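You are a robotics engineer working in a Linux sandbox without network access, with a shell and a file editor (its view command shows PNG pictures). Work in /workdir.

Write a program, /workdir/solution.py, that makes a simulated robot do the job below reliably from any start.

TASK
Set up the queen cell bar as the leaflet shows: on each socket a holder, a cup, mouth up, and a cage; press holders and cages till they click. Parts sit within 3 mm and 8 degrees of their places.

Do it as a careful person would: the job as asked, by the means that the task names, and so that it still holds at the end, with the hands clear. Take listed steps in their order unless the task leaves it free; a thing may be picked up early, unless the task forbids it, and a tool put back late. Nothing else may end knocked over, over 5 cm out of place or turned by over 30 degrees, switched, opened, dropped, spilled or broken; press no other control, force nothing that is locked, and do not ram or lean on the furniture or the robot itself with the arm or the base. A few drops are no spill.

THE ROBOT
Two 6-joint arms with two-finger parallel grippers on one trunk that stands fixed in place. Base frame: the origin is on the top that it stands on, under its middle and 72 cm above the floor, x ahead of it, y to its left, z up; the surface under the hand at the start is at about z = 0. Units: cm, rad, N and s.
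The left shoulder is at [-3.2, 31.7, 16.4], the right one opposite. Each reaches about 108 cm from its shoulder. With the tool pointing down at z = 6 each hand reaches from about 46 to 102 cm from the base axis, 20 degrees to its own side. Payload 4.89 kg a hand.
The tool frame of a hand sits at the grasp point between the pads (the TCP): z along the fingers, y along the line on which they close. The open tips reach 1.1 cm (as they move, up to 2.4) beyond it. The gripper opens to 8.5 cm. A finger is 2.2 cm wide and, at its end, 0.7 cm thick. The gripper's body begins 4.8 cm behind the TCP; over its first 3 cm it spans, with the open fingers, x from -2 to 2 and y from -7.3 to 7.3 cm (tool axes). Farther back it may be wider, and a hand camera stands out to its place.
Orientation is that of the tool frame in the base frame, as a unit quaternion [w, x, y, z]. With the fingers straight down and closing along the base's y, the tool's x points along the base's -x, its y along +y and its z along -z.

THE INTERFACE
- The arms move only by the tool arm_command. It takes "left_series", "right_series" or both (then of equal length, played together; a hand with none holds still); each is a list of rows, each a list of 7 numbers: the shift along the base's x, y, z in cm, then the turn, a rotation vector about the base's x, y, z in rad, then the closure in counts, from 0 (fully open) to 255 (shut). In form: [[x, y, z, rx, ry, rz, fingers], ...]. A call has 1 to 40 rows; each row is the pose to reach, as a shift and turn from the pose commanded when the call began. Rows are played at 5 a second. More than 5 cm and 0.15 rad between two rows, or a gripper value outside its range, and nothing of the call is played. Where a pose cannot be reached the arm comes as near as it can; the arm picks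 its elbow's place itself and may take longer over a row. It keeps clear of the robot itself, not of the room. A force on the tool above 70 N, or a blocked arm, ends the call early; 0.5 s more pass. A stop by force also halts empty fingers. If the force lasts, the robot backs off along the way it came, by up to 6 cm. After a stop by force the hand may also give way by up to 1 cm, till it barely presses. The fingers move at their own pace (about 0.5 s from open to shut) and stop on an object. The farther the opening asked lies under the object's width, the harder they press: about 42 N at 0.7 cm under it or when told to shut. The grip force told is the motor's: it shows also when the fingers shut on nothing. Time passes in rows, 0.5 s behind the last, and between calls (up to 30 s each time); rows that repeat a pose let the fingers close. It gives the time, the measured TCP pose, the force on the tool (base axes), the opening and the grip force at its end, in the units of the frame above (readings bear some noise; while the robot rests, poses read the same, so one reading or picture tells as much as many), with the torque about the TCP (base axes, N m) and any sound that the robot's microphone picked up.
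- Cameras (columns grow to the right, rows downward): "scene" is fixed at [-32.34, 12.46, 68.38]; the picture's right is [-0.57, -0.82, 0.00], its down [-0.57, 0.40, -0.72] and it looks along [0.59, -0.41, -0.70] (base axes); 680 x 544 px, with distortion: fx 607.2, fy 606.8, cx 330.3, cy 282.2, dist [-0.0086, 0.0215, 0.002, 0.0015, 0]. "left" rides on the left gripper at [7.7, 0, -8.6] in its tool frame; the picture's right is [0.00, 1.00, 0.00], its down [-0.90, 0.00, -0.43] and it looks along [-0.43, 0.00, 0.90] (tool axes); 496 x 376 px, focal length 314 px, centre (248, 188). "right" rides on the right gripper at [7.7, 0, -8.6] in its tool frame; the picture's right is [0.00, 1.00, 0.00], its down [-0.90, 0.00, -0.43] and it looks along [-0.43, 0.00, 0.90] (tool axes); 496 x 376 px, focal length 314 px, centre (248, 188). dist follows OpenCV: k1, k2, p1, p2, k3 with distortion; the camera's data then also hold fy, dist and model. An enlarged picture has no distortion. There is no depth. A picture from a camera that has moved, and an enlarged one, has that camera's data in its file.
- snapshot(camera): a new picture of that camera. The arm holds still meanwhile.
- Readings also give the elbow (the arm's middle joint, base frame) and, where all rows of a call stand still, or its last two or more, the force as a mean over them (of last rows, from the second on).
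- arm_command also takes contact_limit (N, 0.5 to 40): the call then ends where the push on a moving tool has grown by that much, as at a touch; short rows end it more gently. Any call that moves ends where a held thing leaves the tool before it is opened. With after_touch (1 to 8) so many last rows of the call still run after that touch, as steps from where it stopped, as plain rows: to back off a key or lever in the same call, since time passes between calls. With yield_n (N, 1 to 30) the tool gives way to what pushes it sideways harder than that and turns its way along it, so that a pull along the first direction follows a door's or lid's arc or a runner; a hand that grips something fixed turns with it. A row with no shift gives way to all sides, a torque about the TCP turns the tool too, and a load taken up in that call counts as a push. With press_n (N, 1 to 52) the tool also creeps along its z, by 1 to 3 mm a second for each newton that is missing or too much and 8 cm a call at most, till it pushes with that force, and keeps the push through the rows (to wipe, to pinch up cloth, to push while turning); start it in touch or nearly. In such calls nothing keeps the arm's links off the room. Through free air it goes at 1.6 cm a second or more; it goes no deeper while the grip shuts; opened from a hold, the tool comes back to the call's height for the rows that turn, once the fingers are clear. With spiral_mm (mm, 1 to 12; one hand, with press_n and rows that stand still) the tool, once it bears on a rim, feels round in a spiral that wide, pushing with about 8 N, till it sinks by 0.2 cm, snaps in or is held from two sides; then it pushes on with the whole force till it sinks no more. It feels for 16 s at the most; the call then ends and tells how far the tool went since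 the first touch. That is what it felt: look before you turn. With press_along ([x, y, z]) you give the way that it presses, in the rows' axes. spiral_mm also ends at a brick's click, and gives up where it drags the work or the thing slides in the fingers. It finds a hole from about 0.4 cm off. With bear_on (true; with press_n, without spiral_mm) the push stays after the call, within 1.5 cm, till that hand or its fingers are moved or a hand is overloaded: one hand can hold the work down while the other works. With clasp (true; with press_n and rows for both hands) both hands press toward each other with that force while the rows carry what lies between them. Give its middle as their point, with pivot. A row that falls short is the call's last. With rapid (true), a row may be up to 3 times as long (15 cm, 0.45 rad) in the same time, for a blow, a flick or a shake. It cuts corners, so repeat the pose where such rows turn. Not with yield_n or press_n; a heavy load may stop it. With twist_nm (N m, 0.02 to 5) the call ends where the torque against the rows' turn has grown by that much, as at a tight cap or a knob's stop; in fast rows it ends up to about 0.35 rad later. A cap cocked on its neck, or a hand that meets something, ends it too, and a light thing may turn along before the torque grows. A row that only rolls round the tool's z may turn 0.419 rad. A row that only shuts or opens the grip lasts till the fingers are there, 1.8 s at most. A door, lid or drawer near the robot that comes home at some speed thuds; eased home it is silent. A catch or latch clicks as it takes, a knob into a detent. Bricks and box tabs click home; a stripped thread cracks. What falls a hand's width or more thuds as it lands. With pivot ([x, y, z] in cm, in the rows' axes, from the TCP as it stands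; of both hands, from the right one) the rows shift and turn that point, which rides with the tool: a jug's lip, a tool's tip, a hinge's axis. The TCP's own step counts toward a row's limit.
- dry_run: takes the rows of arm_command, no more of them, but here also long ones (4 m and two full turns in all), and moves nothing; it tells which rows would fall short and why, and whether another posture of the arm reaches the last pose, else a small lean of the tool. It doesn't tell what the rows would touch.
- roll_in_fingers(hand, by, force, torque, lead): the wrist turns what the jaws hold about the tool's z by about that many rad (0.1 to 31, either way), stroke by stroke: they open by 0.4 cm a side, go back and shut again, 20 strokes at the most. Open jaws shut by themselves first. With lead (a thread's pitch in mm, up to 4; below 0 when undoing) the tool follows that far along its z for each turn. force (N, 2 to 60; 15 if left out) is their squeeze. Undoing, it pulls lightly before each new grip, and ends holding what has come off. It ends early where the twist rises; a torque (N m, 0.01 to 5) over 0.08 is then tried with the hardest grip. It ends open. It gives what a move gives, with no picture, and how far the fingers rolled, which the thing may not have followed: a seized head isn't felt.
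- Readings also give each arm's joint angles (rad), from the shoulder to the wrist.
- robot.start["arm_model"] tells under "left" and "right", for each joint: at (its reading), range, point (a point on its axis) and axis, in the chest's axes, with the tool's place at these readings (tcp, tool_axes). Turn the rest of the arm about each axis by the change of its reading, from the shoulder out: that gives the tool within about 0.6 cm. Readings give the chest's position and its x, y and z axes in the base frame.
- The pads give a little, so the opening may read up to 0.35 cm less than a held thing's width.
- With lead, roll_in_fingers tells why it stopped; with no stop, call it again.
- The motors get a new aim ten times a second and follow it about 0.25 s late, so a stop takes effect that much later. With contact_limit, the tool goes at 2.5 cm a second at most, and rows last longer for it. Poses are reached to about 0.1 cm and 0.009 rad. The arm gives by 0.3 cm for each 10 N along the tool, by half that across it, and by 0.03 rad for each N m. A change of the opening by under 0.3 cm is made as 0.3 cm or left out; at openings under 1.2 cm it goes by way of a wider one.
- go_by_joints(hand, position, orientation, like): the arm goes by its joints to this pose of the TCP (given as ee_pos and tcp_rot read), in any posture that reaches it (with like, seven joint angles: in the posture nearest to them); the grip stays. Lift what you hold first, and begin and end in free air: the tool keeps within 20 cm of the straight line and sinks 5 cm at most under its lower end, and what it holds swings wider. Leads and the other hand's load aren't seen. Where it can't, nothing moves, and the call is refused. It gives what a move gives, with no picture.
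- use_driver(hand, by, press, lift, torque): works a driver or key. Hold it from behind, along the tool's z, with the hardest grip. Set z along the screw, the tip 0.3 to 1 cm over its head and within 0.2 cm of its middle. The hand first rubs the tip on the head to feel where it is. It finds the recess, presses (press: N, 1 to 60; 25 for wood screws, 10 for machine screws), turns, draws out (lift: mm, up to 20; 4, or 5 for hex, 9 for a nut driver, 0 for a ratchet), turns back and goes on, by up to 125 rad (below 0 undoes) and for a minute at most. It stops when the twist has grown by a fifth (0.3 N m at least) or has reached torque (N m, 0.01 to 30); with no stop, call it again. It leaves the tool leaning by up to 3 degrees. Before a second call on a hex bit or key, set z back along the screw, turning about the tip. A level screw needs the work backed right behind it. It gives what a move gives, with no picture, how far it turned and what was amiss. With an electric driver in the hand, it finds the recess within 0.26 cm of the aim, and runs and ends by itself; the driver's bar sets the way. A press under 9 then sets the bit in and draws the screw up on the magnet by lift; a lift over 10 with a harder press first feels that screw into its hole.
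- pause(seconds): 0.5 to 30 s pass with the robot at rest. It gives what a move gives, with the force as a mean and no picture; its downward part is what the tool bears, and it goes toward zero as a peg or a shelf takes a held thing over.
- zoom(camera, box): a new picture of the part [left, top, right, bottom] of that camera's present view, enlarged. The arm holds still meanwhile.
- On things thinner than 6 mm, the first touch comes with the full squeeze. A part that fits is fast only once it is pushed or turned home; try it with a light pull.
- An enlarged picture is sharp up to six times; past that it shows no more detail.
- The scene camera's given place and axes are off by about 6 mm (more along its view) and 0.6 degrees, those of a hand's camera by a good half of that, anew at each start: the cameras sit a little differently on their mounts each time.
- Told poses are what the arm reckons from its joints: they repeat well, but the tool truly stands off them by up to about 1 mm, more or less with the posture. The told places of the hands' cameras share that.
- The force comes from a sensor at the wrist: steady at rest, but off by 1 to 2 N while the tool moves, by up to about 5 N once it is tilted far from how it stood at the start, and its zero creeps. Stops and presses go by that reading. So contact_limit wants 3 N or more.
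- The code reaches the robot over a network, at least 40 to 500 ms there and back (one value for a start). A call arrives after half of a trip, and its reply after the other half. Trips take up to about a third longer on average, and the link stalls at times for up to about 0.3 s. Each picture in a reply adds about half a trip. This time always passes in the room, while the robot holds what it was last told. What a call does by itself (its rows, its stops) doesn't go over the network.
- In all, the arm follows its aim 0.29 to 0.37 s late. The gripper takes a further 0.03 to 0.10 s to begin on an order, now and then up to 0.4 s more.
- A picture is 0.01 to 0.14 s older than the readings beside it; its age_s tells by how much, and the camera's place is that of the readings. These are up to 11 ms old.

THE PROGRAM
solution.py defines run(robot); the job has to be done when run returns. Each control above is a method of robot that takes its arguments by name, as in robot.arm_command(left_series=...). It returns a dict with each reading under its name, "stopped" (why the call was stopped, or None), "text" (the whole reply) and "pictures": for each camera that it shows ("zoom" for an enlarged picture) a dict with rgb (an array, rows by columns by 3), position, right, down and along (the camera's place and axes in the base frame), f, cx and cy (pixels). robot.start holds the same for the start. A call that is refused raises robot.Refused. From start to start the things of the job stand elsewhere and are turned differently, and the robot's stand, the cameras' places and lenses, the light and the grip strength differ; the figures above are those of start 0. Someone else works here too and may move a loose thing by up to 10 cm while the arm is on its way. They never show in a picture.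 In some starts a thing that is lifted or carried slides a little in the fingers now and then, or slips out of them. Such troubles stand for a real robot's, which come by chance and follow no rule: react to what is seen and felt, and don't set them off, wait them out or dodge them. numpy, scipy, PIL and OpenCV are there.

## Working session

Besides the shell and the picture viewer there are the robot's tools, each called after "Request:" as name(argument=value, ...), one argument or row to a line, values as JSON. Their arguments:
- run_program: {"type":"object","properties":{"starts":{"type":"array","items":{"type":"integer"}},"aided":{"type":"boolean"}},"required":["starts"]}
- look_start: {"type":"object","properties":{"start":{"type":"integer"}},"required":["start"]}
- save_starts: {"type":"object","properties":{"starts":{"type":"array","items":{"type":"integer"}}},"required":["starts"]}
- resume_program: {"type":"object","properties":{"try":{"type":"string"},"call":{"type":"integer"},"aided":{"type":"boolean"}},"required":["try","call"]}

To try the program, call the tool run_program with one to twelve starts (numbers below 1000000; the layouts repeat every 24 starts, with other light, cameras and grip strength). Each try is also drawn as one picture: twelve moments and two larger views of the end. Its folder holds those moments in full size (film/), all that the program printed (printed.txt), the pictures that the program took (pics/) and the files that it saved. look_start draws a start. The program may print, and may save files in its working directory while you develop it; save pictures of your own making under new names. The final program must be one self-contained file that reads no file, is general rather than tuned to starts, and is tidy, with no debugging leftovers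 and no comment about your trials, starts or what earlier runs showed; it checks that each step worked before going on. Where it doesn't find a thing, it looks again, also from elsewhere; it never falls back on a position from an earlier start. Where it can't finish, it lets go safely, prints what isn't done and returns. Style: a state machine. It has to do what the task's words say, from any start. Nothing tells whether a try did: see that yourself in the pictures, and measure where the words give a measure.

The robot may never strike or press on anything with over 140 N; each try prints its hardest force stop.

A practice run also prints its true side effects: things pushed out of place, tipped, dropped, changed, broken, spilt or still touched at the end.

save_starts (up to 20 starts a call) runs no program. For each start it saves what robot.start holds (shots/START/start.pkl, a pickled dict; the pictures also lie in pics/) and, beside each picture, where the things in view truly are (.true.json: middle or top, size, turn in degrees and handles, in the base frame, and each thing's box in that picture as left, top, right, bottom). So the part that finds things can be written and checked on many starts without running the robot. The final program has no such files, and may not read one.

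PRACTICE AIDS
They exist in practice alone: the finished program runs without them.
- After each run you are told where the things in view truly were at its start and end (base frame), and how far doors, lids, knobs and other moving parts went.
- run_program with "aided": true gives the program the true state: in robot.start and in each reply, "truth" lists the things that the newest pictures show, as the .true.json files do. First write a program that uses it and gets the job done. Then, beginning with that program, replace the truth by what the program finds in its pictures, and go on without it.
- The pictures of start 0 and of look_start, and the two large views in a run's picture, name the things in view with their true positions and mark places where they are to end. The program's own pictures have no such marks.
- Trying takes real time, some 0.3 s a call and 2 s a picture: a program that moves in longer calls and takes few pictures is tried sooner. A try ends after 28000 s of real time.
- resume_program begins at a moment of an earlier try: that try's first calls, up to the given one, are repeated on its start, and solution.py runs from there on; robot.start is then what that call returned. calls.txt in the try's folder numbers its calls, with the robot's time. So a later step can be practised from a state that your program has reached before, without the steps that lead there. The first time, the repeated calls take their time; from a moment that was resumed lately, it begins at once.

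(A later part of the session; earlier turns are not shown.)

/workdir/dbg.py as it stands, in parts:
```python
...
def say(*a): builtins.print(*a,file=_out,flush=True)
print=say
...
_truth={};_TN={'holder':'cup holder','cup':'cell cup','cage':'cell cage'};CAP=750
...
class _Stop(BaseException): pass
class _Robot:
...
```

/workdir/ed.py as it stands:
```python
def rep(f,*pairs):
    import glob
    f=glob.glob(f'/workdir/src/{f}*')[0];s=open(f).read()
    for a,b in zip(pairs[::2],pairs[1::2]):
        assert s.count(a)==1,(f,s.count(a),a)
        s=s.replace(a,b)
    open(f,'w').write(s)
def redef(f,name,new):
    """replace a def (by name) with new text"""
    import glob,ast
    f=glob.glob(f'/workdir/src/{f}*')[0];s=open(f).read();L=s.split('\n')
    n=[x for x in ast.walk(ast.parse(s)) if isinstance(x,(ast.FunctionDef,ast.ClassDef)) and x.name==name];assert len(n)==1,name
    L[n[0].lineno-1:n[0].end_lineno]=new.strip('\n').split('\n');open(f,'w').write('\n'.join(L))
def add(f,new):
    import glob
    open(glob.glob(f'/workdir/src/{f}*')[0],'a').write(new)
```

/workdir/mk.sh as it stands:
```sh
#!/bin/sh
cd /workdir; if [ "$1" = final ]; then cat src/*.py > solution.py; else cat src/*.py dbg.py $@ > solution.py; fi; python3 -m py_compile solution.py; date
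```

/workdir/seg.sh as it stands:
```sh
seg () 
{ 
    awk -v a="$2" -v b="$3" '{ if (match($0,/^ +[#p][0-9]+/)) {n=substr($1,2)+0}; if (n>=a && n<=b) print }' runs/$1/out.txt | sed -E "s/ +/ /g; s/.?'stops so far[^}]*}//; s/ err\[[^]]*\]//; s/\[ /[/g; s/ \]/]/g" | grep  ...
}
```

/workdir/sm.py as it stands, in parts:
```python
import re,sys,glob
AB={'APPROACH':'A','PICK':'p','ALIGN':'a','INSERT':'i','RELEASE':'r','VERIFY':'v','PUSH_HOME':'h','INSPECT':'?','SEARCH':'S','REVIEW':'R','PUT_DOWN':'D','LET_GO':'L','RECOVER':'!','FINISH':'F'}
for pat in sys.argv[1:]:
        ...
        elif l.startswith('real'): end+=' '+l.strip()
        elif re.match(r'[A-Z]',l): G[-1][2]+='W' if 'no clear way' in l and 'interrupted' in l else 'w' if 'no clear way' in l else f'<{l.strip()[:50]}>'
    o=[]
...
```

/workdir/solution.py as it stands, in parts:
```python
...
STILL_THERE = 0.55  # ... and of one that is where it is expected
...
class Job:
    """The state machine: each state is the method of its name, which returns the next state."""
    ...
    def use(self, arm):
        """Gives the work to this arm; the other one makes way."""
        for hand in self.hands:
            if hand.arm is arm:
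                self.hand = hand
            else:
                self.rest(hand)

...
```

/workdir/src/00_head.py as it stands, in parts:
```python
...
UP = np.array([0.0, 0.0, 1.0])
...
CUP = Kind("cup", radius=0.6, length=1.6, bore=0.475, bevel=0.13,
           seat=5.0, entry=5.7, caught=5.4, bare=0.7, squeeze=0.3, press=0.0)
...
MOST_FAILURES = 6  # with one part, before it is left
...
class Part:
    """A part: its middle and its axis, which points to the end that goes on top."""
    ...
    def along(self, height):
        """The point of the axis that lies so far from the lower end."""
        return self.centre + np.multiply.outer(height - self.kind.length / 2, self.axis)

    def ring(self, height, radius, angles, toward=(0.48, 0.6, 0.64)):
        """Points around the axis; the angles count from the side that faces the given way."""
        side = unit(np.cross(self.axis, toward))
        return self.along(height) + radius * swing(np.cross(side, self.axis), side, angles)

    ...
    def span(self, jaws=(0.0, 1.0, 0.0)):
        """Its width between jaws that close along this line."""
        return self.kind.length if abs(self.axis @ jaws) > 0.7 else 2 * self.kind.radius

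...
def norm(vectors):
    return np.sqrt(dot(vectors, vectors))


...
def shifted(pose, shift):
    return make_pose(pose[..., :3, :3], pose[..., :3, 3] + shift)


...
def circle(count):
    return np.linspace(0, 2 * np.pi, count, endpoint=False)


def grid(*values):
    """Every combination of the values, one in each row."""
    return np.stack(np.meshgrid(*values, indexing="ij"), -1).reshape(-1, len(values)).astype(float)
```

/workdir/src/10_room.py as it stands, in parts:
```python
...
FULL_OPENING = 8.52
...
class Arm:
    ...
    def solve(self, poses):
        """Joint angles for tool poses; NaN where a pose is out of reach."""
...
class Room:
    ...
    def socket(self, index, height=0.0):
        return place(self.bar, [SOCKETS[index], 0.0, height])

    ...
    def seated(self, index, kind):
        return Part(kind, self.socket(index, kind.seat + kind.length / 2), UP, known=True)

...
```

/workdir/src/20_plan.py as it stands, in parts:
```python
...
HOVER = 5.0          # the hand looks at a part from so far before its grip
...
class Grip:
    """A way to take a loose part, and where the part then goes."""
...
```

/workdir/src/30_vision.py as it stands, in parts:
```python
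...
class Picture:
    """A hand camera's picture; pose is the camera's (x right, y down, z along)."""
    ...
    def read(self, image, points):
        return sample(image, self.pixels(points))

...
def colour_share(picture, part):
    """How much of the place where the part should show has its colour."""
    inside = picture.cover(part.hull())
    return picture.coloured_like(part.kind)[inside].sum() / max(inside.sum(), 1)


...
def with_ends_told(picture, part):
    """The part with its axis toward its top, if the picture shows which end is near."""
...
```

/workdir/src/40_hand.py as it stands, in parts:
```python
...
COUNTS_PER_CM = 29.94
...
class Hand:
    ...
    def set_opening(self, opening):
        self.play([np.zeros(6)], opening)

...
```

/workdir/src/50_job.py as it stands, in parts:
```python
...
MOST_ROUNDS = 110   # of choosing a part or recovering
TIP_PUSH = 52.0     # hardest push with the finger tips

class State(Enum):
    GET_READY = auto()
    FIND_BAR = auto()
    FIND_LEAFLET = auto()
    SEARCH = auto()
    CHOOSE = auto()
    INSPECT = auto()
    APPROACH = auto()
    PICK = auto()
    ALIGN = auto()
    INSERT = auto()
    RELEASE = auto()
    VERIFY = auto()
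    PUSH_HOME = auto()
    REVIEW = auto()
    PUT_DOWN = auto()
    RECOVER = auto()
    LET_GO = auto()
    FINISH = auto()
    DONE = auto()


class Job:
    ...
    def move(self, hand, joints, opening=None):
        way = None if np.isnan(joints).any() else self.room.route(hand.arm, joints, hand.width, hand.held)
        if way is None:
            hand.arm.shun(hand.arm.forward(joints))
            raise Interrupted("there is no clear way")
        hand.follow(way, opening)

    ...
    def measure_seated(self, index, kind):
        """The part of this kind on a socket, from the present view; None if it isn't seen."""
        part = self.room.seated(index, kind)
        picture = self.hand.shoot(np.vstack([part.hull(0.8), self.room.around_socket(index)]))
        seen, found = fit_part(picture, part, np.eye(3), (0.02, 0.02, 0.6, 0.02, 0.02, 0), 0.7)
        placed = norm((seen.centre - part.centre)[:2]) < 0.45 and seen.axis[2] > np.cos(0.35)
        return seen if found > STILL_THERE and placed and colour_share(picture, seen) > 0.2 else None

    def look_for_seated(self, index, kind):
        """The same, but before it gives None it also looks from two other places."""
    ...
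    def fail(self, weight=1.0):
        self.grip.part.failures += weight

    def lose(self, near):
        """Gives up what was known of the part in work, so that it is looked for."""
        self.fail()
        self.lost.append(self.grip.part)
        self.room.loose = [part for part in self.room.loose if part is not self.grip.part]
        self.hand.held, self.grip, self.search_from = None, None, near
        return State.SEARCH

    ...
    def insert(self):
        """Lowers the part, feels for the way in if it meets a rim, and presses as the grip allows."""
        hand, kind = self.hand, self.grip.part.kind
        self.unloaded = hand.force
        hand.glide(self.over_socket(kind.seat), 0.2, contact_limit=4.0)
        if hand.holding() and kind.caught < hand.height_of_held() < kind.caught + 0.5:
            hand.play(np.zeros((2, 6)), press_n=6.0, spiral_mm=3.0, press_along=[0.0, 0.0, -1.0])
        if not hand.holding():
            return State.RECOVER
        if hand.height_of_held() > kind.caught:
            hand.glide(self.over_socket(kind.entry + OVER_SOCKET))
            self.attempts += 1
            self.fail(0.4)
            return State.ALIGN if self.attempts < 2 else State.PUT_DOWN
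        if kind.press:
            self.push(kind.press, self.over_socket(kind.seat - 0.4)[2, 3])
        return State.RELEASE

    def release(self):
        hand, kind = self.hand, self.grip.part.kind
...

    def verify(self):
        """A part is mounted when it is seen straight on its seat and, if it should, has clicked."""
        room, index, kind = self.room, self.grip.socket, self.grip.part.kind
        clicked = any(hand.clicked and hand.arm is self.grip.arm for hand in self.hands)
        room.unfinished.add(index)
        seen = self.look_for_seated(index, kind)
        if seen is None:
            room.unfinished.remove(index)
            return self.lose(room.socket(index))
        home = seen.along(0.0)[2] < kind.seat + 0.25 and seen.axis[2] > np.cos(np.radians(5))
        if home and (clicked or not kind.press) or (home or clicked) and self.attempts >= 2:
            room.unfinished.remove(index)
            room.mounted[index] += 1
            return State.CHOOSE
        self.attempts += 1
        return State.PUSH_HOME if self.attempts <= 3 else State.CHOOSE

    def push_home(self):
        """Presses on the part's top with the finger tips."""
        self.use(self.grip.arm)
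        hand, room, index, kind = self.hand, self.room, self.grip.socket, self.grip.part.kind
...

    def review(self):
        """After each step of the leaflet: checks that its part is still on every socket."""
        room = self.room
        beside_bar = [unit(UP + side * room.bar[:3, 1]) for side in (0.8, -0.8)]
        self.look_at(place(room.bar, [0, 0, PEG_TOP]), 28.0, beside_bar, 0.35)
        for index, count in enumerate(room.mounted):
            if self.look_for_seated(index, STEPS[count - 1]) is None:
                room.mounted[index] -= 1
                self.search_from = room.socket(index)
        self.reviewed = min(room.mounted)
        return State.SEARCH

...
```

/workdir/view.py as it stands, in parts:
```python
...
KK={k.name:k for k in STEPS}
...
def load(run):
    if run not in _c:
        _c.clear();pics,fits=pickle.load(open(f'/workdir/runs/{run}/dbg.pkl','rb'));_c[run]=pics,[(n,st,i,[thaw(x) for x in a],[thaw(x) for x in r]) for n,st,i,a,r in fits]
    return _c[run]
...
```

```bash
cd /workdir && export OMP_NUM_THREADS=1; cat > ex/g5.py <<'E'
exec(open('/workdir/view.py').read().split("if __name")[0])
D=pickle.load(open('/tmp/good.pkl','rb'));O={}
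def rough(picture,part):
    widest = part.kind.bore + 0.06 * (part.kind is CUP)
    radii, angles = grid(np.linspace(0.2 * part.kind.bore, widest, 8), circle(36)).T
    shades = picture.read(np.log(picture.rgb[..., 0] + 10),part.ring(part.kind.length, radii[:, None], angles))
    slopes = np.column_stack([radii * np.cos(angles), radii * np.sin(angles), np.ones_like(radii)])
    return np.std(shades - slopes @ np.linalg.lstsq(slopes, shades, rcond=None)[0])
for run,i,st,pd,k,c,ax,f in D:
    if st=='search' and k!='cage': continue
    p=Picture(*pd);q=Part(KK[k],c,ax*np.sign((p.eye-c)@ax))
    r=with_ends_told(p,q);v='?' if not r.known else 'top' if r.axis@q.axis>0 else 'bottom'
    O.setdefault((k,st,v),[]).append((rough(p,q),run,i))
for k,v in sorted(O.items()): print(k,len(v),np.round(np.percentile([x[0] for x in v],[0,3,50,97,100]),3).tolist(),[x[1:] for x in v] if len(v)<6 else min(v)[1:])
E
python3 ex/g5.py
```

```text
('cage', 'approach', '?') 99 [0.004, 0.005, 0.027, 0.061, 0.218] ('014_start4', 361)
('cage', 'approach', 'top') 1 [0.016, 0.016, 0.016, 0.016, 0.016] [('014_start6', 298)]
('cage', 'inspect', 'bottom') 67 [0.068, 0.083, 0.176, 0.223, 0.235] ('011_start18', 317)
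('cage', 'inspect', 'top') 82 [0.007, 0.008, 0.011, 0.021, 0.023] ('014_start3', 240)
('cage', 'review', 'top') 20 [0.001, 0.001, 0.002, 0.005, 0.005] ('014_start3', 362)
('cage', 'search', '?') 116 [0.004, 0.007, 0.028, 0.104, 0.22] ('014_start4', 354)
('cage', 'search', 'bottom') 4 [0.05, 0.052, 0.093, 0.136, 0.138] [('011_start13', 23), ('013_start0', 22), ('013_start8', 19), ('013_start8', 21)]
('cage', 'search', 'top') 8 [0.008, 0.008, 0.012, 0.019, 0.02] ('014_start6', 25)
('cage', 'verify', '?') 49 [0.001, 0.002, 0.005, 0.042, 0.225] ('011_start2', 483)
('cage', 'verify', 'top') 22 [0.001, 0.001, 0.004, 0.018, 0.02] ('013_start3', 291)
('cup', 'approach', '?') 4 [0.1, 0.1, 0.116, 0.162, 0.165] [('013_start1', 327), ('013_start1', 402), ('013_start7', 351), ('013_start8', 269)]
('cup', 'approach', 'top') 137 [0.207, 0.231, 0.307, 0.532, 0.559] ('011_start18', 168)
('cup', 'inspect', 'top') 6 [0.122, 0.123, 0.218, 0.239, 0.239] ('013_start7', 387)
('cup', 'review', 'top') 52 [0.24, 0.242, 0.331, 0.478, 0.498] ('013_start23', 251)
('cup', 'verify', 'top') 92 [0.197, 0.215, 0.36, 0.526, 0.531] ('011_start18', 200)
('holder', 'approach', '?') 1 [0.137, 0.137, 0.137, 0.137, 0.137] [('014_start20', 156)]
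('holder', 'approach', 'top') 111 [0.062, 0.074, 0.172, 0.284, 0.317] ('011_start18', 140)
('holder', 'inspect', 'bottom') 1 [0.234, 0.234, 0.234, 0.234, 0.234] [('014_start20', 152)]
('holder', 'review', 'top') 56 [0.043, 0.048, 0.167, 0.276, 0.287] ('013_start4', 174)
('holder', 'verify', '?') 1 [0.344, 0.344, 0.344, 0.344, 0.344] [('013_start4', 81)]
('holder', 'verify', 'bottom') 4 [0.192, 0.209, 0.382, 0.401, 0.401] [('014_start20', 176), ('014_start20', 190), ('014_start20', 205), ('014_start20', 220)]
('holder', 'verify', 'top') 187 [0.053, 0.056, 0.15, 0.283, 0.331] ('011_start18', 137)
```

```bash
cd /workdir && python3 - <<'E'
from ed import *
redef('50','verify','''
    def verify(self):
        """A part is mounted when it is seen upright on its seat and, if it should, has clicked."""
        room, index, kind = self.room, self.grip.socket, self.grip.part.kind
        clicked = any(hand.clicked and hand.arm is self.grip.arm for hand in self.hands)
        room.unfinished.add(index)
        seen = self.look_for_seated(index, kind)
        if seen is None:
            room.unfinished.remove(index)
            return self.lose(room.socket(index))
        self.attempts += 1
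        down = seen.along(0.0)[2] < kind.seat + (0.45 if clicked else 0.3)
        home = down and seen.axis[2] > np.cos(MOST_TILT) and (clicked or not kind.press)
        if home or clicked and self.attempts > 2:
            room.unfinished.remove(index)
            room.mounted[index] += 1
            return State.CHOOSE
        self.grip.part.centre, self.grip.part.axis = seen.centre, UP * np.sign(seen.axis[2])
        return State.PUSH_HOME if self.attempts <= 2 and seen.axis[2] > 0 else State.TAKE_OFF
''')
rep('50','''    def review(self):''','''    def take_off(self):
        """Goes back to a part that won't go home, to take it off the socket and start anew."""
        room, grip, part = self.room, self.grip, self.grip.part
        self.fail()
        if part.failures >= MOST_FAILURES:
            return State.CHOOSE
        pose = shifted(grip.target, part.centre - room.seated(grip.socket, part.kind).centre)
        again = Grip(grip.arm, part, pose, HOVER * UP, part.span() + 1.0)
        self.use(grip.arm)
        self.move(self.hand, grip.arm.solve(shifted(pose, again.approach)), again.opening)
        room.unfinished.remove(grip.socket)
        room.loose.append(part)
        self.grip = again
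        return State.PICK

    def review(self):''',
'    PUSH_HOME = auto()\n','    PUSH_HOME = auto()\n    TAKE_OFF = auto()\n',
'TIP_PUSH = 52.0 ','MOST_TILT = np.radians(7.5)\nTIP_PUSH = 52.0 ',
'''        return seen if found > STILL_THERE and placed and colour_share(picture, seen) > 0.2 else None
''','''        if found > STILL_THERE and placed and colour_share(picture, seen) > 0.2:
            return with_ends_told(picture, seen)
        return None
''',
'''            return State.RELEASE
        return self.lose(hand.pose[:3, 3])''','''            return State.RELEASE
        hand.set_opening(grip.opening)
        return self.lose(hand.pose[:3, 3])''')
E
cat > ex/drop.py <<'E'
CAP=1300
_rng=np.random.default_rng();_drop={'n':{},'when':None}
_opk=Job.pick
def _pick(s):
    k=s.grip.part.kind.name;_drop['when']=None;_drop['hand']=s.hand
    if _drop['n'].get(k,0)<DROPS[k] and _rng.random()<.7 and not s.grip.part.failures and not (s.grip.part.lying and k!='cage') and s.grip.part.axis[2]>-.5:
        _drop['when']=_rng.choice(['pick','align','align']);_drop['n'][k]=_drop['n'].get(k,0)+1
    return _opk(s)
Job.pick=_pick
DROPS={'holder':3,'cup':3,'cage':2}
def _arm_command(s,**k):
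    if _clock[1]>CAP: raise _Stop()
    h=_drop.get('hand');key=next(x for x in k if x.endswith('series'));rows=k[key];fire=False
    if _drop['when']==_state[0] and h.held is not None and norm(np.array(rows[-1][:3]))>2:
        fire=True;_drop['when']=None;i=int(_rng.integers(max(1,len(rows)//3),len(rows)))
        op=int((FULL_OPENING-h.held.span()-.45)*COUNTS_PER_CM);sh=rows[0][6]
        rows=rows+[rows[-1]]*6
        k[key]=rows[:i]+[r[:6]+[op] for r in rows[i:i+2]]+[rows[i+1][:6]+[op]]*2+[rows[i+1][:6]+[sh]]*2
    r=s.r.arm_command(**k)
    if 'truth' in r: _truth['last']=r['truth']
    if fire: r=dict(r);r['stopped']='DROP';say('DROP',np.array(r[key[:-7]+'_ee_pos']))
    return r
_Robot.arm_command=_arm_command
E
sed -i "s/'FINISH':'F'}/'FINISH':'F','TAKE_OFF':'T'}/; s/elif re.match(r'\[A-Z\]',l): G/elif l.startswith('DROP'): G[-1][2]+='*'\n        elif 'DROP' in l: pass\n        elif re.match(r'[A-Z]',l): G/" sm.py; ./mk.sh ex/drop.py
```

```text
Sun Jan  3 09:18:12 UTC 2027
```

Request:
run_program(
  starts=[4,7,10,12,21,22],
  aided=true,
)

```text
start 4: the program ran to its end; ended at 2336 s after 1301 calls; force stops 0; side effects: qb bar tipped; qb cage0 on the floor; picture: runs/015_start4/film.png
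truly, at the start (base frame, cm): cell cup middle [42.0, -9.7, 0.8], turned 179.0 degrees; cell cup middle [33.0, -1.8, 0.8], turned -154.0 degrees; cell cup middle [26.6, -11.6, 0.8], turned 8.0 degrees; cup holder middle [36.6, -18.9, 1.0], turned -9.0 degrees; cell cage middle [45.7, -39.9, 1.4], turned 21.0 degrees; cup holder middle [17.2, -4.2, 1.0], turned 169.0 degrees; cell cage middle [37.1, -51.0, 1.4], turned 151.0 degrees; cup holder middle [11.3, -25.9, 1.0], turned -62.0 degrees; cell cage middle [41.5, -21.6, 1.4], turned -127.0 degrees; cell cage middle [18.9, -31.3, 1.4], turned -149.0 degrees; cell bar leaflet middle [52.4, -0.9, 13.3], turned -42.0 degrees; queen cell bar middle [27.2, -22.3, 4.2], turned -45.0 degrees
truly, at the end (base frame, cm): cell cup middle [33.5, -28.9, 2.0], turned 89.0 degrees; cell cup middle [23.2, -32.2, 0.8], turned 173.0 degrees; cell cup middle [24.6, -36.4, 0.6], turned -91.0 degrees; cell cup middle [26.9, -40.7, 0.6], turned -178.0 degrees; cup holder middle [29.7, -20.9, 2.5], turned -108.0 degrees; cup holder middle [41.3, -17.5, 1.8], turned -149.0 degrees; cell cage middle [37.1, -51.0, 1.4], turned 151.0 degrees; cup holder middle [23.7, -22.5, 3.0], turned 17.0 degrees; cell cage middle [63.3, -29.4, 1.4], turned 145.0 degrees; cup holder middle [31.2, -11.9, 0.9], turned -55.0 degrees; cell cage middle [16.6, -29.2, 1.4], turned 132.0 degrees; queen cell bar middle [32.1, -19.5, 2.4], turned 17.0 degrees; cell bar leaflet middle [53.6, 1.3, 13.3], turned -41.0 degrees

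start 7: the program ran to its end; ended at 2868 s after 1301 calls; force stops 0; side effects: none; picture: runs/015_start7/film.png
truly, at the start (base frame, cm): cell cup middle [38.1, 7.5, 0.8], turned 178.0 degrees; cell cup middle [25.5, 35.9, 0.8], turned 158.0 degrees; cell cup middle [35.0, 29.3, 0.8], turned 16.0 degrees; cell cup middle [37.7, -9.2, 0.8], turned 93.0 degrees; cup holder middle [10.2, -1.8, 1.0], turned 30.0 degrees; cell cage middle [38.9, -16.1, 1.4], turned -39.0 degrees; cup holder middle [18.3, 15.0, 1.0], turned 94.0 degrees; cell cage middle [12.7, -9.5, 1.4], turned 28.0 degrees; cup holder middle [3.7, 14.8, 1.0], turned -44.0 degrees; cell cage middle [17.4, 7.1, 1.4], turned -60.0 degrees; cup holder middle [42.1, 20.1, 1.0], turned -59.0 degrees; cell cage middle [21.6, -22.3, 1.4], turned 40.0 degrees; cell bar leaflet middle [60.7, -3.9, 13.3], turned -100.0 degrees; queen cell bar middle [28.5, 0.0, 4.2], turned -90.0 degrees
truly, at the end (base frame, cm): cell cup middle [30.6, 0.7, 1.8], turned 180.0 degrees; cell cup middle [28.6, -3.0, 5.8], turned -110.0 degrees; cell cup middle [28.5, 9.0, 5.8], turned 31.0 degrees; cell cup middle [31.1, 6.7, 2.0], turned -39.0 degrees; cup holder middle [28.5, 9.0, 4.7], turned 30.0 degrees; cell cage middle [38.9, -16.1, 1.4], turned -39.0 degrees; cup holder middle [28.6, -3.0, 4.7], turned -31.0 degrees; cell cage middle [-8.6, -19.5, 1.3], turned 31.0 degrees; cup holder middle [28.5, 3.0, 4.7], turned 138.0 degrees; cell cage middle [28.0, 0.4, 3.9], turned 98.0 degrees; cup holder middle [31.5, 9.6, 2.1], turned -98.0 degrees; cell cage middle [21.6, -22.3, 1.4], turned 40.0 degrees; queen cell bar middle [28.5, 0.0, 4.2], turned -90.0 degrees; cell bar leaflet middle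 [60.7, -3.9, 13.3], turned -100.0 degrees

start 10: the program ran to its end; ended at 2827 s after 1301 calls; force stops 0; side effects: qb cage3 is still touched; picture: runs/015_start10/film.png
truly, at the start (base frame, cm): cell cup middle [32.4, 15.7, 0.8], turned -60.0 degrees; cell cup middle [10.1, 3.4, 0.8], turned -25.0 degrees; cell cup middle [17.6, -1.6, 0.8], turned -145.0 degrees; cell cup middle [15.4, 22.2, 0.8], turned 19.0 degrees; cup holder middle [3.1, 19.0, 1.0], turned 115.0 degrees; cell cage middle [29.7, -17.8, 1.4], turned -75.0 degrees; cup holder middle [25.2, 23.9, 1.0], turned 65.0 degrees; cell cage middle [39.1, -13.4, 1.4], turned 60.0 degrees; cell cage middle [22.8, -34.1, 1.4], turned -164.0 degrees; cup holder middle [30.2, 27.9, 1.0], turned 141.0 degrees; cell cage middle [33.1, -30.4, 1.4], turned -43.0 degrees; cell bar leaflet middle [61.1, -12.3, 13.3], turned -92.0 degrees
truly, at the end (base frame, cm): cell cup middle [23.5, 3.0, 6.4], turned -2.0 degrees; cell cup middle [10.1, 3.4, 0.8], turned -25.0 degrees; cell cup middle [17.6, -1.6, 0.8], turned -145.0 degrees; cell cup middle [23.6, 9.1, 6.3], turned 162.0 degrees; cup holder middle [23.5, 9.0, 5.0], turned 146.0 degrees; cell cage middle [23.5, 9.0, 6.5], turned 0.0 degrees; cup holder middle [24.5, 12.6, 3.6], turned 148.0 degrees; cell cage middle [33.6, -0.3, 3.3], turned -122.0 degrees; cup holder middle [23.5, 3.0, 5.3], turned 125.0 degrees; cup holder middle [15.9, 42.9, 0.9], turned -37.0 degrees; cell cage middle [22.8, 2.7, 10.9], turned 10.0 degrees; queen cell bar middle [23.5, 0.0, 4.8], turned -90.0 degrees; cell bar leaflet middle [61.1, -12.3, 13.3], turned -92.0 degrees

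start 12: the program ran to its end; ended at 2190 s after 1301 calls; force stops 0; side effects: none; picture: runs/015_start12/film.png
truly, at the start (base frame, cm): cell cup middle [19.5, 1.4, 0.8], turned 147.0 degrees; cell cup middle [13.6, -25.7, 0.8], turned 91.0 degrees; cell cup middle [8.1, -15.4, 0.8], turned 64.0 degrees; cup holder middle [31.9, -11.8, 1.0], turned 177.0 degrees; cell cage middle [39.8, -56.7, 1.4], turned 3.0 degrees; cup holder middle [24.7, -31.2, 1.0], turned -67.0 degrees; cell cage middle [44.8, -24.1, 1.4], turned -48.0 degrees; cup holder middle [2.5, -19.2, 1.0], turned 67.0 degrees; cell cage middle [40.2, -25.9, 1.4], turned -65.0 degrees; cup holder middle [-7.6, -8.4, 1.0], turned -79.0 degrees; cell cage middle [29.6, -35.8, 1.4], turned -80.0 degrees; cell bar leaflet middle [46.2, 2.3, 13.3], turned -62.0 degrees; queen cell bar middle [27.2, -22.3, 4.2], turned -45.0 degrees
truly, at the end (base frame, cm): cell cup middle [29.4, -24.2, 6.0], turned -163.0 degrees; cell cup middle [33.3, -28.6, 5.9], turned 15.0 degrees; cell cup middle [25.1, -20.1, 5.9], turned 34.0 degrees; cell cage middle [53.2, -51.7, 1.4], turned -50.0 degrees; cup holder middle [33.4, -28.6, 4.8], turned 48.0 degrees; cell cage middle [44.8, -24.1, 1.4], turned -48.0 degrees; cup holder middle [25.1, -20.1, 4.8], turned 112.0 degrees; cell cage middle [40.2, -25.9, 1.4], turned -65.0 degrees; cup holder middle [29.3, -24.4, 4.7], turned -170.0 degrees; cell cage middle [20.8, -15.9, 6.2], turned 61.0 degrees; queen cell bar middle [27.2, -22.2, 4.2], turned -45.0 degrees; cell bar leaflet middle [46.2, 2.3, 13.3], turned -62.0 degrees

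start 21: the program did not end by itself; ended at 1991 s after 1301 calls; force stops 0; side effects: none; picture: runs/015_start21/film.png
truly, at the start (base frame, cm): cell cup middle [38.2, -21.5, 0.8], turned -61.0 degrees; cell cup middle [12.9, -18.8, 0.8], turned -77.0 degrees; cell cup middle [20.9, -0.9, 0.8], turned 2.0 degrees; cell cup middle [12.0, -28.7, 0.8], turned 163.0 degrees; cell cage middle [62.6, -32.1, 1.4], turned -175.0 degrees; cup holder middle [6.9, -6.6, 1.0], turned 75.0 degrees; cell cage middle [20.1, -29.9, 1.4], turned 153.0 degrees; cup holder middle [25.5, -10.1, 1.0], turned 101.0 degrees; cell cage middle [35.1, -42.1, 1.4], turned -123.0 degrees; cup holder middle [30.7, -5.0, 1.0], turned -160.0 degrees; cell cage middle [48.2, -22.7, 1.4], turned -90.0 degrees; cell bar leaflet middle [40.5, 7.9, 13.3], turned -41.0 degrees; small straw skep middle [88.7, -31.5, 8.2], turned -45.0 degrees; queen cell bar middle [27.2, -22.3, 4.2], turned -45.0 degrees
truly, at the end (base frame, cm): cell cup middle [20.9, -16.0, 5.8], turned 109.0 degrees; cell cup middle [25.1, -20.2, 5.8], turned -93.0 degrees; cell cup middle [29.4, -24.4, 5.8], turned -31.0 degrees; cell cup middle [12.7, -37.5, 0.8], turned -82.0 degrees; cup holder middle [29.4, -24.4, 4.7], turned -75.0 degrees; cell cage middle [62.6, -32.1, 1.4], turned -175.0 degrees; cup holder middle [20.9, -15.9, 4.7], turned -165.0 degrees; cell cage middle [20.1, -29.9, 1.4], turned -117.0 degrees; cup holder middle [33.6, -28.7, 4.7], turned 166.0 degrees; cell cage middle [35.1, -42.1, 1.4], turned -123.0 degrees; cup holder middle [25.1, -20.2, 4.7], turned -123.0 degrees; cell cage middle [48.2, -22.7, 1.4], turned -90.0 degrees; cell bar leaflet middle [40.5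, 7.9, 13.3], turned -41.0 degrees

start 22: the program ran to its end; ended at 2653 s after 1272 calls; force stops 0; side effects: none; picture: runs/015_start22/film.png
truly, at the start (base frame, cm): cell cup middle [36.4, -13.5, 0.8], turned 115.0 degrees; cell cup middle [25.7, -3.4, 0.8], turned -52.0 degrees; cell cup middle [10.3, -27.3, 0.8], turned 169.0 degrees; cup holder middle [18.3, -39.1, 1.0], turned 37.0 degrees; cell cage middle [54.4, -34.0, 1.4], turned -28.0 degrees; cup holder middle [14.0, -28.5, 1.0], turned -136.0 degrees; cell cage middle [55.0, -44.0, 1.4], turned -117.0 degrees; cup holder middle [24.6, -29.0, 1.0], turned -75.0 degrees; cell cage middle [29.5, -41.1, 1.4], turned -129.0 degrees; cup holder middle [31.2, -13.1, 1.0], turned 134.0 degrees; cell cage middle [17.1, -32.9, 1.4], turned -112.0 degrees; cell bar leaflet middle [44.0, -1.6, 13.3], turned -41.0 degrees; queen cell bar middle [27.2, -22.3, 4.2], turned -45.0 degrees
truly, at the end (base frame, cm): cell cup middle [25.1, -20.1, 5.8], turned 80.0 degrees; cell cup middle [23.8, -22.3, 1.8], turned -111.0 degrees; cell cup middle [20.9, -15.9, 5.8], turned -53.0 degrees; cell cup middle [17.1, -19.3, 0.6], turned 169.0 degrees; cup holder middle [25.1, -20.2, 4.7], turned 97.0 degrees; cell cage middle [25.1, -20.2, 6.2], turned 45.0 degrees; cup holder middle [20.9, -15.9, 4.7], turned -101.0 degrees; cell cage middle [20.9, -15.9, 6.2], turned 76.0 degrees; cup holder middle [29.4, -24.4, 4.7], turned 47.0 degrees; cell cage middle [29.5, -41.2, 1.4], turned 140.0 degrees; cup holder middle [33.6, -28.7, 4.7], turned 116.0 degrees; cell cage middle [5.8, -18.3, 1.4], turned -120.0 degrees
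```

```bash
cd /workdir; python3 sm.py 015
```

```text
015_start4 S22 H [H#63l(17,-4)pa*!S3?] H [H#108l(-10,-11)pa*!S3?S3?] [H#127r(28,-2)S3?] H~ H H~ HRS [c#223r(27,-12)p*!S4??S] c c c cTpDL [c#313r(48,-27)] [c#316r(48,-26)] [c#321r(48,-26)] [c#324r(48,-26)] c~ [c#339r(48,-26)S5?] [c#351r(27,-29)p*!S] [c#361r(47,-24)pa<ALIGN was interrupted: stopped in row 16 (right ha>!S7??S] [c#384r(55,-18)] cS c~ [c#422r(57,-37)paDL?] [c#446r(27,-41)paDL?] [c#467r(27,-41)paDL?] [c#489r(27,-41)paDLS301?Swwwwwww<A view was given up: the arm fell short><A view was given up: the arm fell short>w<A view was given up: the arm fell short>134??S?S??S?] [c#959r(36,-10)pS] c~ [c#987r(31,-11)pS] [H#994r(38,-16)pS?] [c#1011r(31,-11)paDL???] [c#1041l(25,-51)paDL?] cS [H#1098r(39,-23)?S] [c#1111r(41,-22)S13???] [c#1141r(39,-16)S] [c#1149r(36,-11)pS] H~S11?S? [c#1190l(23,-32)pS] [c#1198l(4,-6)paDL?] [c#1219r(50,-35)paDL?] cS22??S?S [c#1296l(23,-32)p<CAPPED>]  real 3592 cpu 605 t2333 #1301
015_start7 S18 [H#30l(42,20)pa*!rvS3???] [H#56l(18,15)pa*!rvS3???] [H#83l(4,15)pa*!DL] H H HS<A view was given up: the arm fell short><A view was given up: the arm fell short><A view was given up: the arm fell short><A view was given up: the arm fell short><A view was given up: the arm fell short><A view was given up: the arm fell short><A view was given up: the arm fell short>165S<A view was given up: the arm fell short>156S112? [c#620r(38,-9)pa*!rvS153] [c#791r(38,8)pa*!rvS135?] c [c#961r(35,30)S131] c???? [G#1122l(13,-9)pa*!S151] [G#1282r(17,7)pa*!rvS<CAPPED>]  real 3575 cpu 481 t2864 #1299
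015_start10 S26 [H#38l(30,28)p*!S182] [H#229r(25,24)pa*!rvS<A view was given up: the arm fell short>181] [H#427r(3,19)pa*!S<A view was given up: the arm fell short>159????] H H~? H c c?????? [G#713r(39,-13)p!S176?] [G#902l(41,-17)pa*!S<A view was given up: the arm fell short>w<A view was given up: the arm fell short><A view was given up: the arm fell short>154] [G#1067r(34,-0)] G [G#1095r(33,-30)p*!S167?] [G#1274l(23,9)paW!DW!DW!DW!DW!DW!L] [G#1284r(32,-30)paia<CAPPED>]  real 3817 cpu 667 t2825 #1300
015_start12 S59 H [H#100l(25,-31)p*!S9??] H [H#156l(-8,-8)p*!S4???] H~? H [H#219l(25,-35)] H~ [H#232l(47,-37)pairvhvhvRS] [c#297l(14,-26)pa*!rvS5?] [c#321l(24,-39)pa*!S7] [c#339l(20,-27)pa*!rvS18?S4?S<A view was given up: the arm fell short><A view was given up: the arm fell short>281] c c [c#705r(15,-21)paiaiDL?] cSww<A view was given up: the arm fell short>w219Sw<A view was given up: the arm fell short><A view was given up: the arm fell short>185?????????? [G#1177r(30,-36)pa*!rvhv] [G#1202r(40,-57)pa*!S<CAPPED>]  real 3533 cpu 671 t2072 #1211
015_start21 S27 [H#38l(25,-10)p*!S10?] [H#62l(30,-5)pa*!rvS7?] H [H#122l(7,-7)pa*!S4] H H~ H H~ HRS [c#268l(38,-22)pa*!rvS6?] c c [c#328l(12,-29)pa*!S235] [c#574l(26,-8)paiairvSww<A view was given up: the arm fell short><A view was given up: the arm fell short>wwwww173S15?S9?S18?S<A view was given up: the arm fell short>222?SS74?S<CAPPED>]  real 2645 cpu 624 t1740 #1123
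015_start22 S17 [H#28l(25,-29)pa*!S3?] [H#42l(14,-29)pa*!rvS3?] [H#66r(31,-13)pa*!rvS3??] H H HSwwwwww128Swwww139S<A view was given up: the arm fell short>w153 [c#598r(36,-14)pa*!rvS18?] H~ HRS3?S4? [c#693l(13,-7)p*!S3] [c#704l(10,-27)pa*!rvhvhvTpS3?S3?] c c G~S<A view was given up: the arm fell short>160?Swww<A view was given up: the arm fell short><A view was given up: the arm fell short>www139Sw132??? [G#1228r(55,-44)pa*!rvhv] GF ++-- real 3659 cpu 614 t2644 #1271
```

View /workdir/runs/015_start4/film.png

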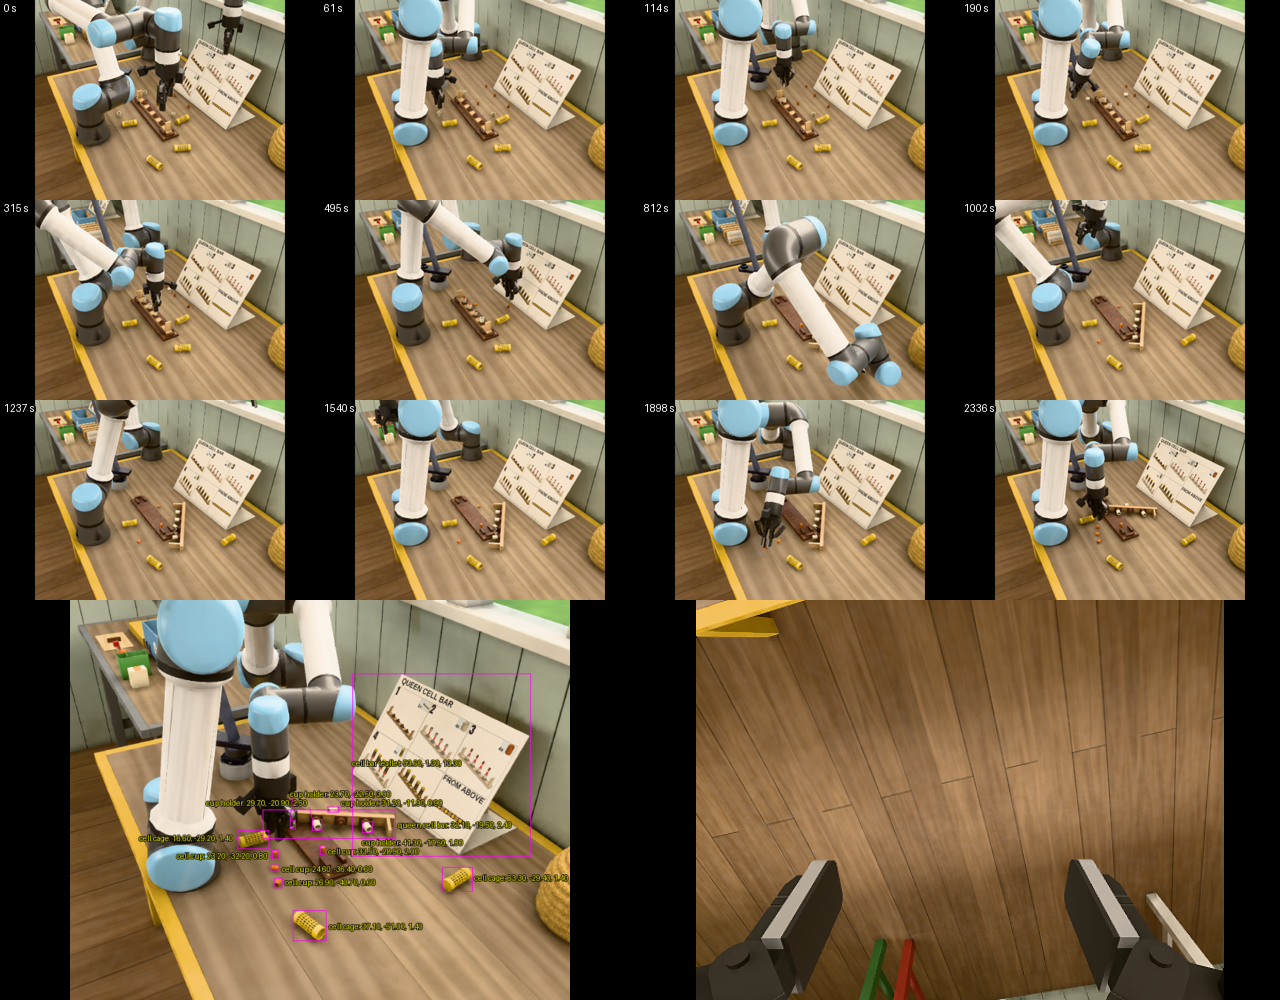

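```bash
cd /workdir && . ./seg.sh; seg 015_start4 283 385 150 | grep -v "TRUE\|fit_held\| bar " | cut -c1-140 | awk '!/^ #/ || /stopped/' | head -90
```

```text
VERIFY t=512 #284 [2, 2, 1, 1] loose 5 
 p285 fit_part cup [29.35 -24.33 5.94] [0.01 -0. 1.] found 0.89 d[0.02 -0. 0.14] 0.8deg
 p285 with_ends_told [0.01 -0. 1.] True
APPROACH t=512 #285 [2, 2, 2, 1] loose 5 right cup[25.56 -12.59 0.6] [0.72 0.69 0.] tilt 45 cost 6.9 sock 3 fails 0
 p288 fit_resting cup [25.65 -12.46 0.6] [0.74 0.68 0.] found 0.67 d[0.09 0.13 0.] 1.3deg
 p288 with_ends_told [0.74 0.68 0.] True
PICK t=515 #288 [2, 2, 2, 1] loose 5 
ALIGN t=523 #292 [2, 2, 2, 1] loose 4 
INSERT t=532 #297 [2, 2, 2, 1] loose 4 
 #298 r n9 at[35.15 -27. 7.82] F[0.3 -0.3 -0.3] w1.21/17 low[33.64 -28.51 5.67] {'stopped': 'touch'}
 #299 r n2 at[35.15 -26.99 7.36] F[1. -0.8 0.5] w1.15/18 low[33.58 -28.5 5.26] {'stopped': 'it sank and bears again, or is held from two sid
RELEASE t=543 #299 [2, 2, 2, 1] loose 4 
VERIFY t=546 #301 [2, 2, 2, 1] loose 4 
 p302 fit_part cup [33.63 -28.44 5.86] [-0.01 0. 1.] found 0.46 d[-0.01 0.07 0.06] 0.8deg
 p305 fit_part cup [33.57 -28.55 5.79] [-0.02 0. 1.] found 0.63 d[-0.01 0.07 -0.01] 0.9deg
 p305 with_ends_told [0.02 -0. -1.] True
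TAKE_OFF t=549 #305 [2, 2, 2, 1] loose 4 
PICK t=553 #306 [2, 2, 2, 1] loose 5 
PUT_DOWN t=560 #309 [2, 2, 2, 1] loose 4 
LET_GO t=563 #310 [2, 2, 2, 1] loose 4 
APPROACH t=570 #313 [2, 2, 2, 1] loose 5 right cup[48.5 -26.51 0.8] [0. -0. -1.] tilt -36 cost 5.1 sock None fails 1.5
 p316 fit_resting cup [48.21 -26.31 0.8] [0. 0. -1.] found 0.62 d[-0.3 0.2 0.] 0.0deg
 p316 with_ends_told [-0. -0. 1.] True
APPROACH t=576 #316 [2, 2, 2, 1] loose 5 right cup[48.21 -26.31 0.8] [-0. -0. 1.] tilt 0 cost 0.4 sock 3 fails 2.0
 p319 find_part cup [42.37 -20.55 0.6] [0.61 0.79 0.] found 0.53
 p320 find_part cup [40.59 -36.52 0.6] [1. -0.06 0.] found 0.53
 p321 fit_resting cup [48.2 -26.29 0.8] [0. 0. 1.] found 0.70 d[-0.01 0.02 0.] 0.0deg
 p321 with_ends_told [-0. -0. -1.] True
APPROACH t=581 #321 [2, 2, 2, 1] loose 5 right cup[48.2 -26.29 0.8] [-0. -0. -1.] tilt -36 cost 5.1 sock None fails 2.5
 p324 fit_resting cup [48.2 -26.29 0.8] [0. 0. -1.] found 0.62 d[0. -0. 0.] 0.0deg
 p324 with_ends_told [-0. -0. 1.] True
APPROACH t=590 #324 [2, 2, 2, 1] loose 5 right cup[48.2 -26.29 0.8] [-0. -0. 1.] tilt 0 cost 0.4 sock 3 fails 3.0
 p327 find_part cup [42.35 -20.52 0.6] [0.61 0.8 0.] found 0.53
 p328 fit_resting cup [48.2 -26.27 0.8] [0. 0. 1.] found 0.70 d[-0. 0.03 0.] 0.0deg
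 p328 with_ends_told [-0. -0. -1.] True
APPROACH t=595 #328 [2, 2, 2, 1] loose 5 right cup[48.2 -26.27 0.8] [-0. -0. -1.] tilt -36 cost 5.1 sock None fails 3.5
 p331 fit_resting cup [48.2 -26.31 0.8] [0. 0. -1.] found 0.63 d[0. -0.04 0.] 0.0deg
 p331 with_ends_told [0. 0. -1.] True
PICK t=602 #331 [2, 2, 2, 1] loose 5 
PUT_DOWN t=609 #334 [2, 2, 2, 1] loose 4 
LET_GO t=620 #336 [2, 2, 2, 1] loose 4 
APPROACH t=627 #339 [2, 2, 2, 1] loose 5 right cup[48.37 -26.47 0.6] [0.5 -0.87 0.] tilt 62 cost 4.2 sock 3 fails 4.0
 p343 find_part cup [47.24 -24.32 0.6] [-0.5 0.87 0.] found 0.54
 p344 fit_resting cup [48.01 -25.72 0.6] [0.52 -0.86 0.] found 0.32 d[-0.36 0.74 0.] 1.1deg
SEARCH t=637 #344 [2, 2, 2, 1] loose 4 
 p347 find_part cup [26.67 -28.95 0.8] [0. 0. 1.] found 0.91
 p348 find_part cup [47.27 -24.33 0.6] [-0.5 0.87 0.] found 0.95
 p349 find_part cup [24.86 -21.72 1.8] [-0.21 0.98 0.] found 0.61
INSPECT t=642 #349 [2, 2, 2, 1] loose 6 
 p351 fit_resting cup [47.22 -24.35 0.6] [-0.49 0.87 0.] found 0.98 d[-0.05 -0.02 0.] 0.3deg
 p351 with_ends_told [-0.49 0.87 0.] True
APPROACH t=650 #351 [2, 2, 2, 1] loose 6 right cup[26.67 -28.95 0.8] [0. 0. 1.] tilt -18 cost 3.5 sock 3 fails 0
 p354 find_part cup [20.11 -23.76 0.6] [-0.21 0.98 0.] found 0.37
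 p355 find_part cage [34.94 -25.83 3.3] [0. 0. 1.] found 0.13
 p356 fit_resting cup [26.64 -28.87 0.8] [0. 0. 1.] found 0.78 d[-0.03 0.08 0.] 0.0deg
 p356 with_ends_told [0. 0. 1.] False
PICK t=656 #356 [2, 2, 2, 1] loose 6 
DROP [26.81 -28.68 8.2]
 #360 r n4 at[26.81 -28.68 8.2] F[-0.1 0.2 0.] w0.81/0 low[26.64 -28.86 4.95] {'stopped': 'DROP'}
RECOVER t=668 #360 [2, 2, 2, 1] loose 5 
SEARCH t=669 #361 [2, 2, 2, 1] loose 5 
APPROACH t=669 #361 [2, 2, 2, 1] loose 5 right cup[47.22 -24.35 0.6] [-0.49 0.87 0.] tilt 39 cost 7.5 sock 3 fails 0
 p365 find_part holder [37.65 -37.95 0.9] [0.6 0.8 0.] found 0.43
 p366 fit_resting cup [47.19 -24.33 0.6] [-0.49 0.87 0.] found 0.92 d[-0.03 0.02 0.] 0.2deg
 p366 with_ends_told [-0.49 0.87 0.] True
PICK t=679 #366 [2, 2, 2, 1] loose 5 
ALIGN t=688 #370 [2, 2, 2, 1] loose 4 
 #372 r n19 at[45.17 -24.58 13.38] F[0.2 -0.2 -0.2] w0.93/0 low[44.18 -25.71 10.92] {'stopped': 'the held thing left the tool', 'heard': 'th
ALIGN was interrupted: stopped in row 16 (right hand): the held thing left the tool; the commanded pose is now the measured one
RECOVER t=698 #372 [2, 2, 2, 1] loose 4 
SEARCH t=700 #373 [2, 2, 2, 1] loose 4 
 p376 find_part cup [24.78 -33.92 0.6] [0.32 0.95 0.] found 0.67
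 p377 find_part cup [19.99 -18.03 1.8] [0.32 0.95 0.] found 0.72
 p378 find_part cup [14.92 -14.85 1.8] [0.28 0.96 0.] found 0.64
 p379 find_part cup [54.81 -18.02 0.8] [0. 0. 1.] found 0.86
 p380 find_part cup [25.36 -22.12 1.8] [0.16 0.99 0.] found 0.60
INSPECT t=703 #380 [2, 2, 2, 1] loose 7 
 p382 fit_resting cup [24.76 -33.95 0.6] [0.16 0.99 0.] found 0.79 d[-0.02 -0.04 0.] 9.7deg
 p382 with_ends_told [0.16 0.99 0.] True
INSPECT t=713 #382 [2, 2, 2, 1] loose 7 
 p384 fit_resting cup [20.42 -19.29 1.8] [0.21 0.98 0.] found 0.00 d[0.43 -1.26 0.] 6.4deg
 p384 with_ends_told [-0.21 -0.98 -0.] True
SEARCH t=716 #384 [2, 2, 2, 1] loose 6 
APPROACH t=716 #384 [2, 2, 2, 1] loose 6 right cup[54.81 -18.02 0.8] [0. 0. 1.] tilt 0 cost 4.5 sock 3 fails 0
```

```bash
cd /workdir && export OMP_NUM_THREADS=1; . ./seg.sh; seg 015_start4 384 425 150 | grep -v "TRUE\|fit_held\| bar " | cut -c1-140 | awk '!/^ #/ || /stopped/' | head -30; python3 view.py 5 290 015_start4 288 305 316 321 349 376 377 378 382 384 387 390 394 398 403 | tail
```

```text
 p384 fit_resting cup [20.42 -19.29 1.8] [0.21 0.98 0.] found 0.00 d[0.43 -1.26 0.] 6.4deg
 p384 with_ends_told [-0.21 -0.98 -0.] True
SEARCH t=716 #384 [2, 2, 2, 1] loose 6 
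APPROACH t=716 #384 [2, 2, 2, 1] loose 6 right cup[54.81 -18.02 0.8] [0. 0. 1.] tilt 0 cost 4.5 sock 3 fails 0
 p387 fit_resting cup [54.71 -17.99 0.8] [0. 0. 1.] found 0.89 d[-0.1 0.03 0.] 0.0deg
 p387 with_ends_told [-0. -0. -1.] True
APPROACH t=725 #387 [2, 2, 2, 1] loose 6 right cup[24.76 -33.95 0.6] [0.16 0.99 0.] tilt 33 cost 9.3 sock 3 fails 0
 p390 fit_resting cup [24.74 -33.8 0.6] [0.15 0.99 0.] found 0.80 d[-0.03 0.15 0.] 0.2deg
 p390 with_ends_told [0.15 0.99 0.] True
PICK t=729 #390 [2, 2, 2, 1] loose 6 
ALIGN t=737 #394 [2, 2, 2, 1] loose 5 
INSERT t=748 #401 [2, 2, 2, 1] loose 5 
RELEASE t=752 #402 [2, 2, 2, 1] loose 5 
VERIFY t=755 #404 [2, 2, 2, 1] loose 5 
 p405 fit_part cup [32.59 -29.31 5.97] [0.02 0.04 1.] found 0.44 d[-0.87 0. 0.17] 2.2deg
 p408 fit_part cup [33.27 -30.34 5.53] [0.02 -0. 1.] found 0.15 d[0. -0.17 -0.27] 1.0deg
 p411 fit_part cup [33.27 -30.41 5.72] [0.01 -0.01 1.] found 0.18 d[0. -0.25 -0.08] 0.5deg
SEARCH t=761 #411 [2, 2, 2, 1] loose 5 
APPROACH t=761 #411 [2, 2, 2, 1] loose 5 right cup[54.71 -17.99 0.8] [-0. -0. -1.] tilt -36 cost 9.2 sock None fails 0.5
 p415 fit_resting cup [54.79 -17.94 0.8] [0. 0. -1.] found 0.60 d[0.08 0.06 0.] 0.0deg
 p415 with_ends_told [0. 0. -1.] True
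PICK t=773 #415 [2, 2, 2, 1] loose 5 
 #416 r n10 at[53.43 -19.31 2.58] F[-0.5 -0.8 -0.2] w2.73/0 {'stopped': 'touch'}
PUT_DOWN t=780 #418 [2, 2, 2, 1] loose 4 
LET_GO t=785 #419 [2, 2, 2, 1] loose 4 
APPROACH t=792 #422 [2, 2, 2, 1] loose 5 right cup[56.7 -36.65 0.6] [0.5 -0.87 0.] tilt 62 cost 4.4 sock 3 fails 1.0
```

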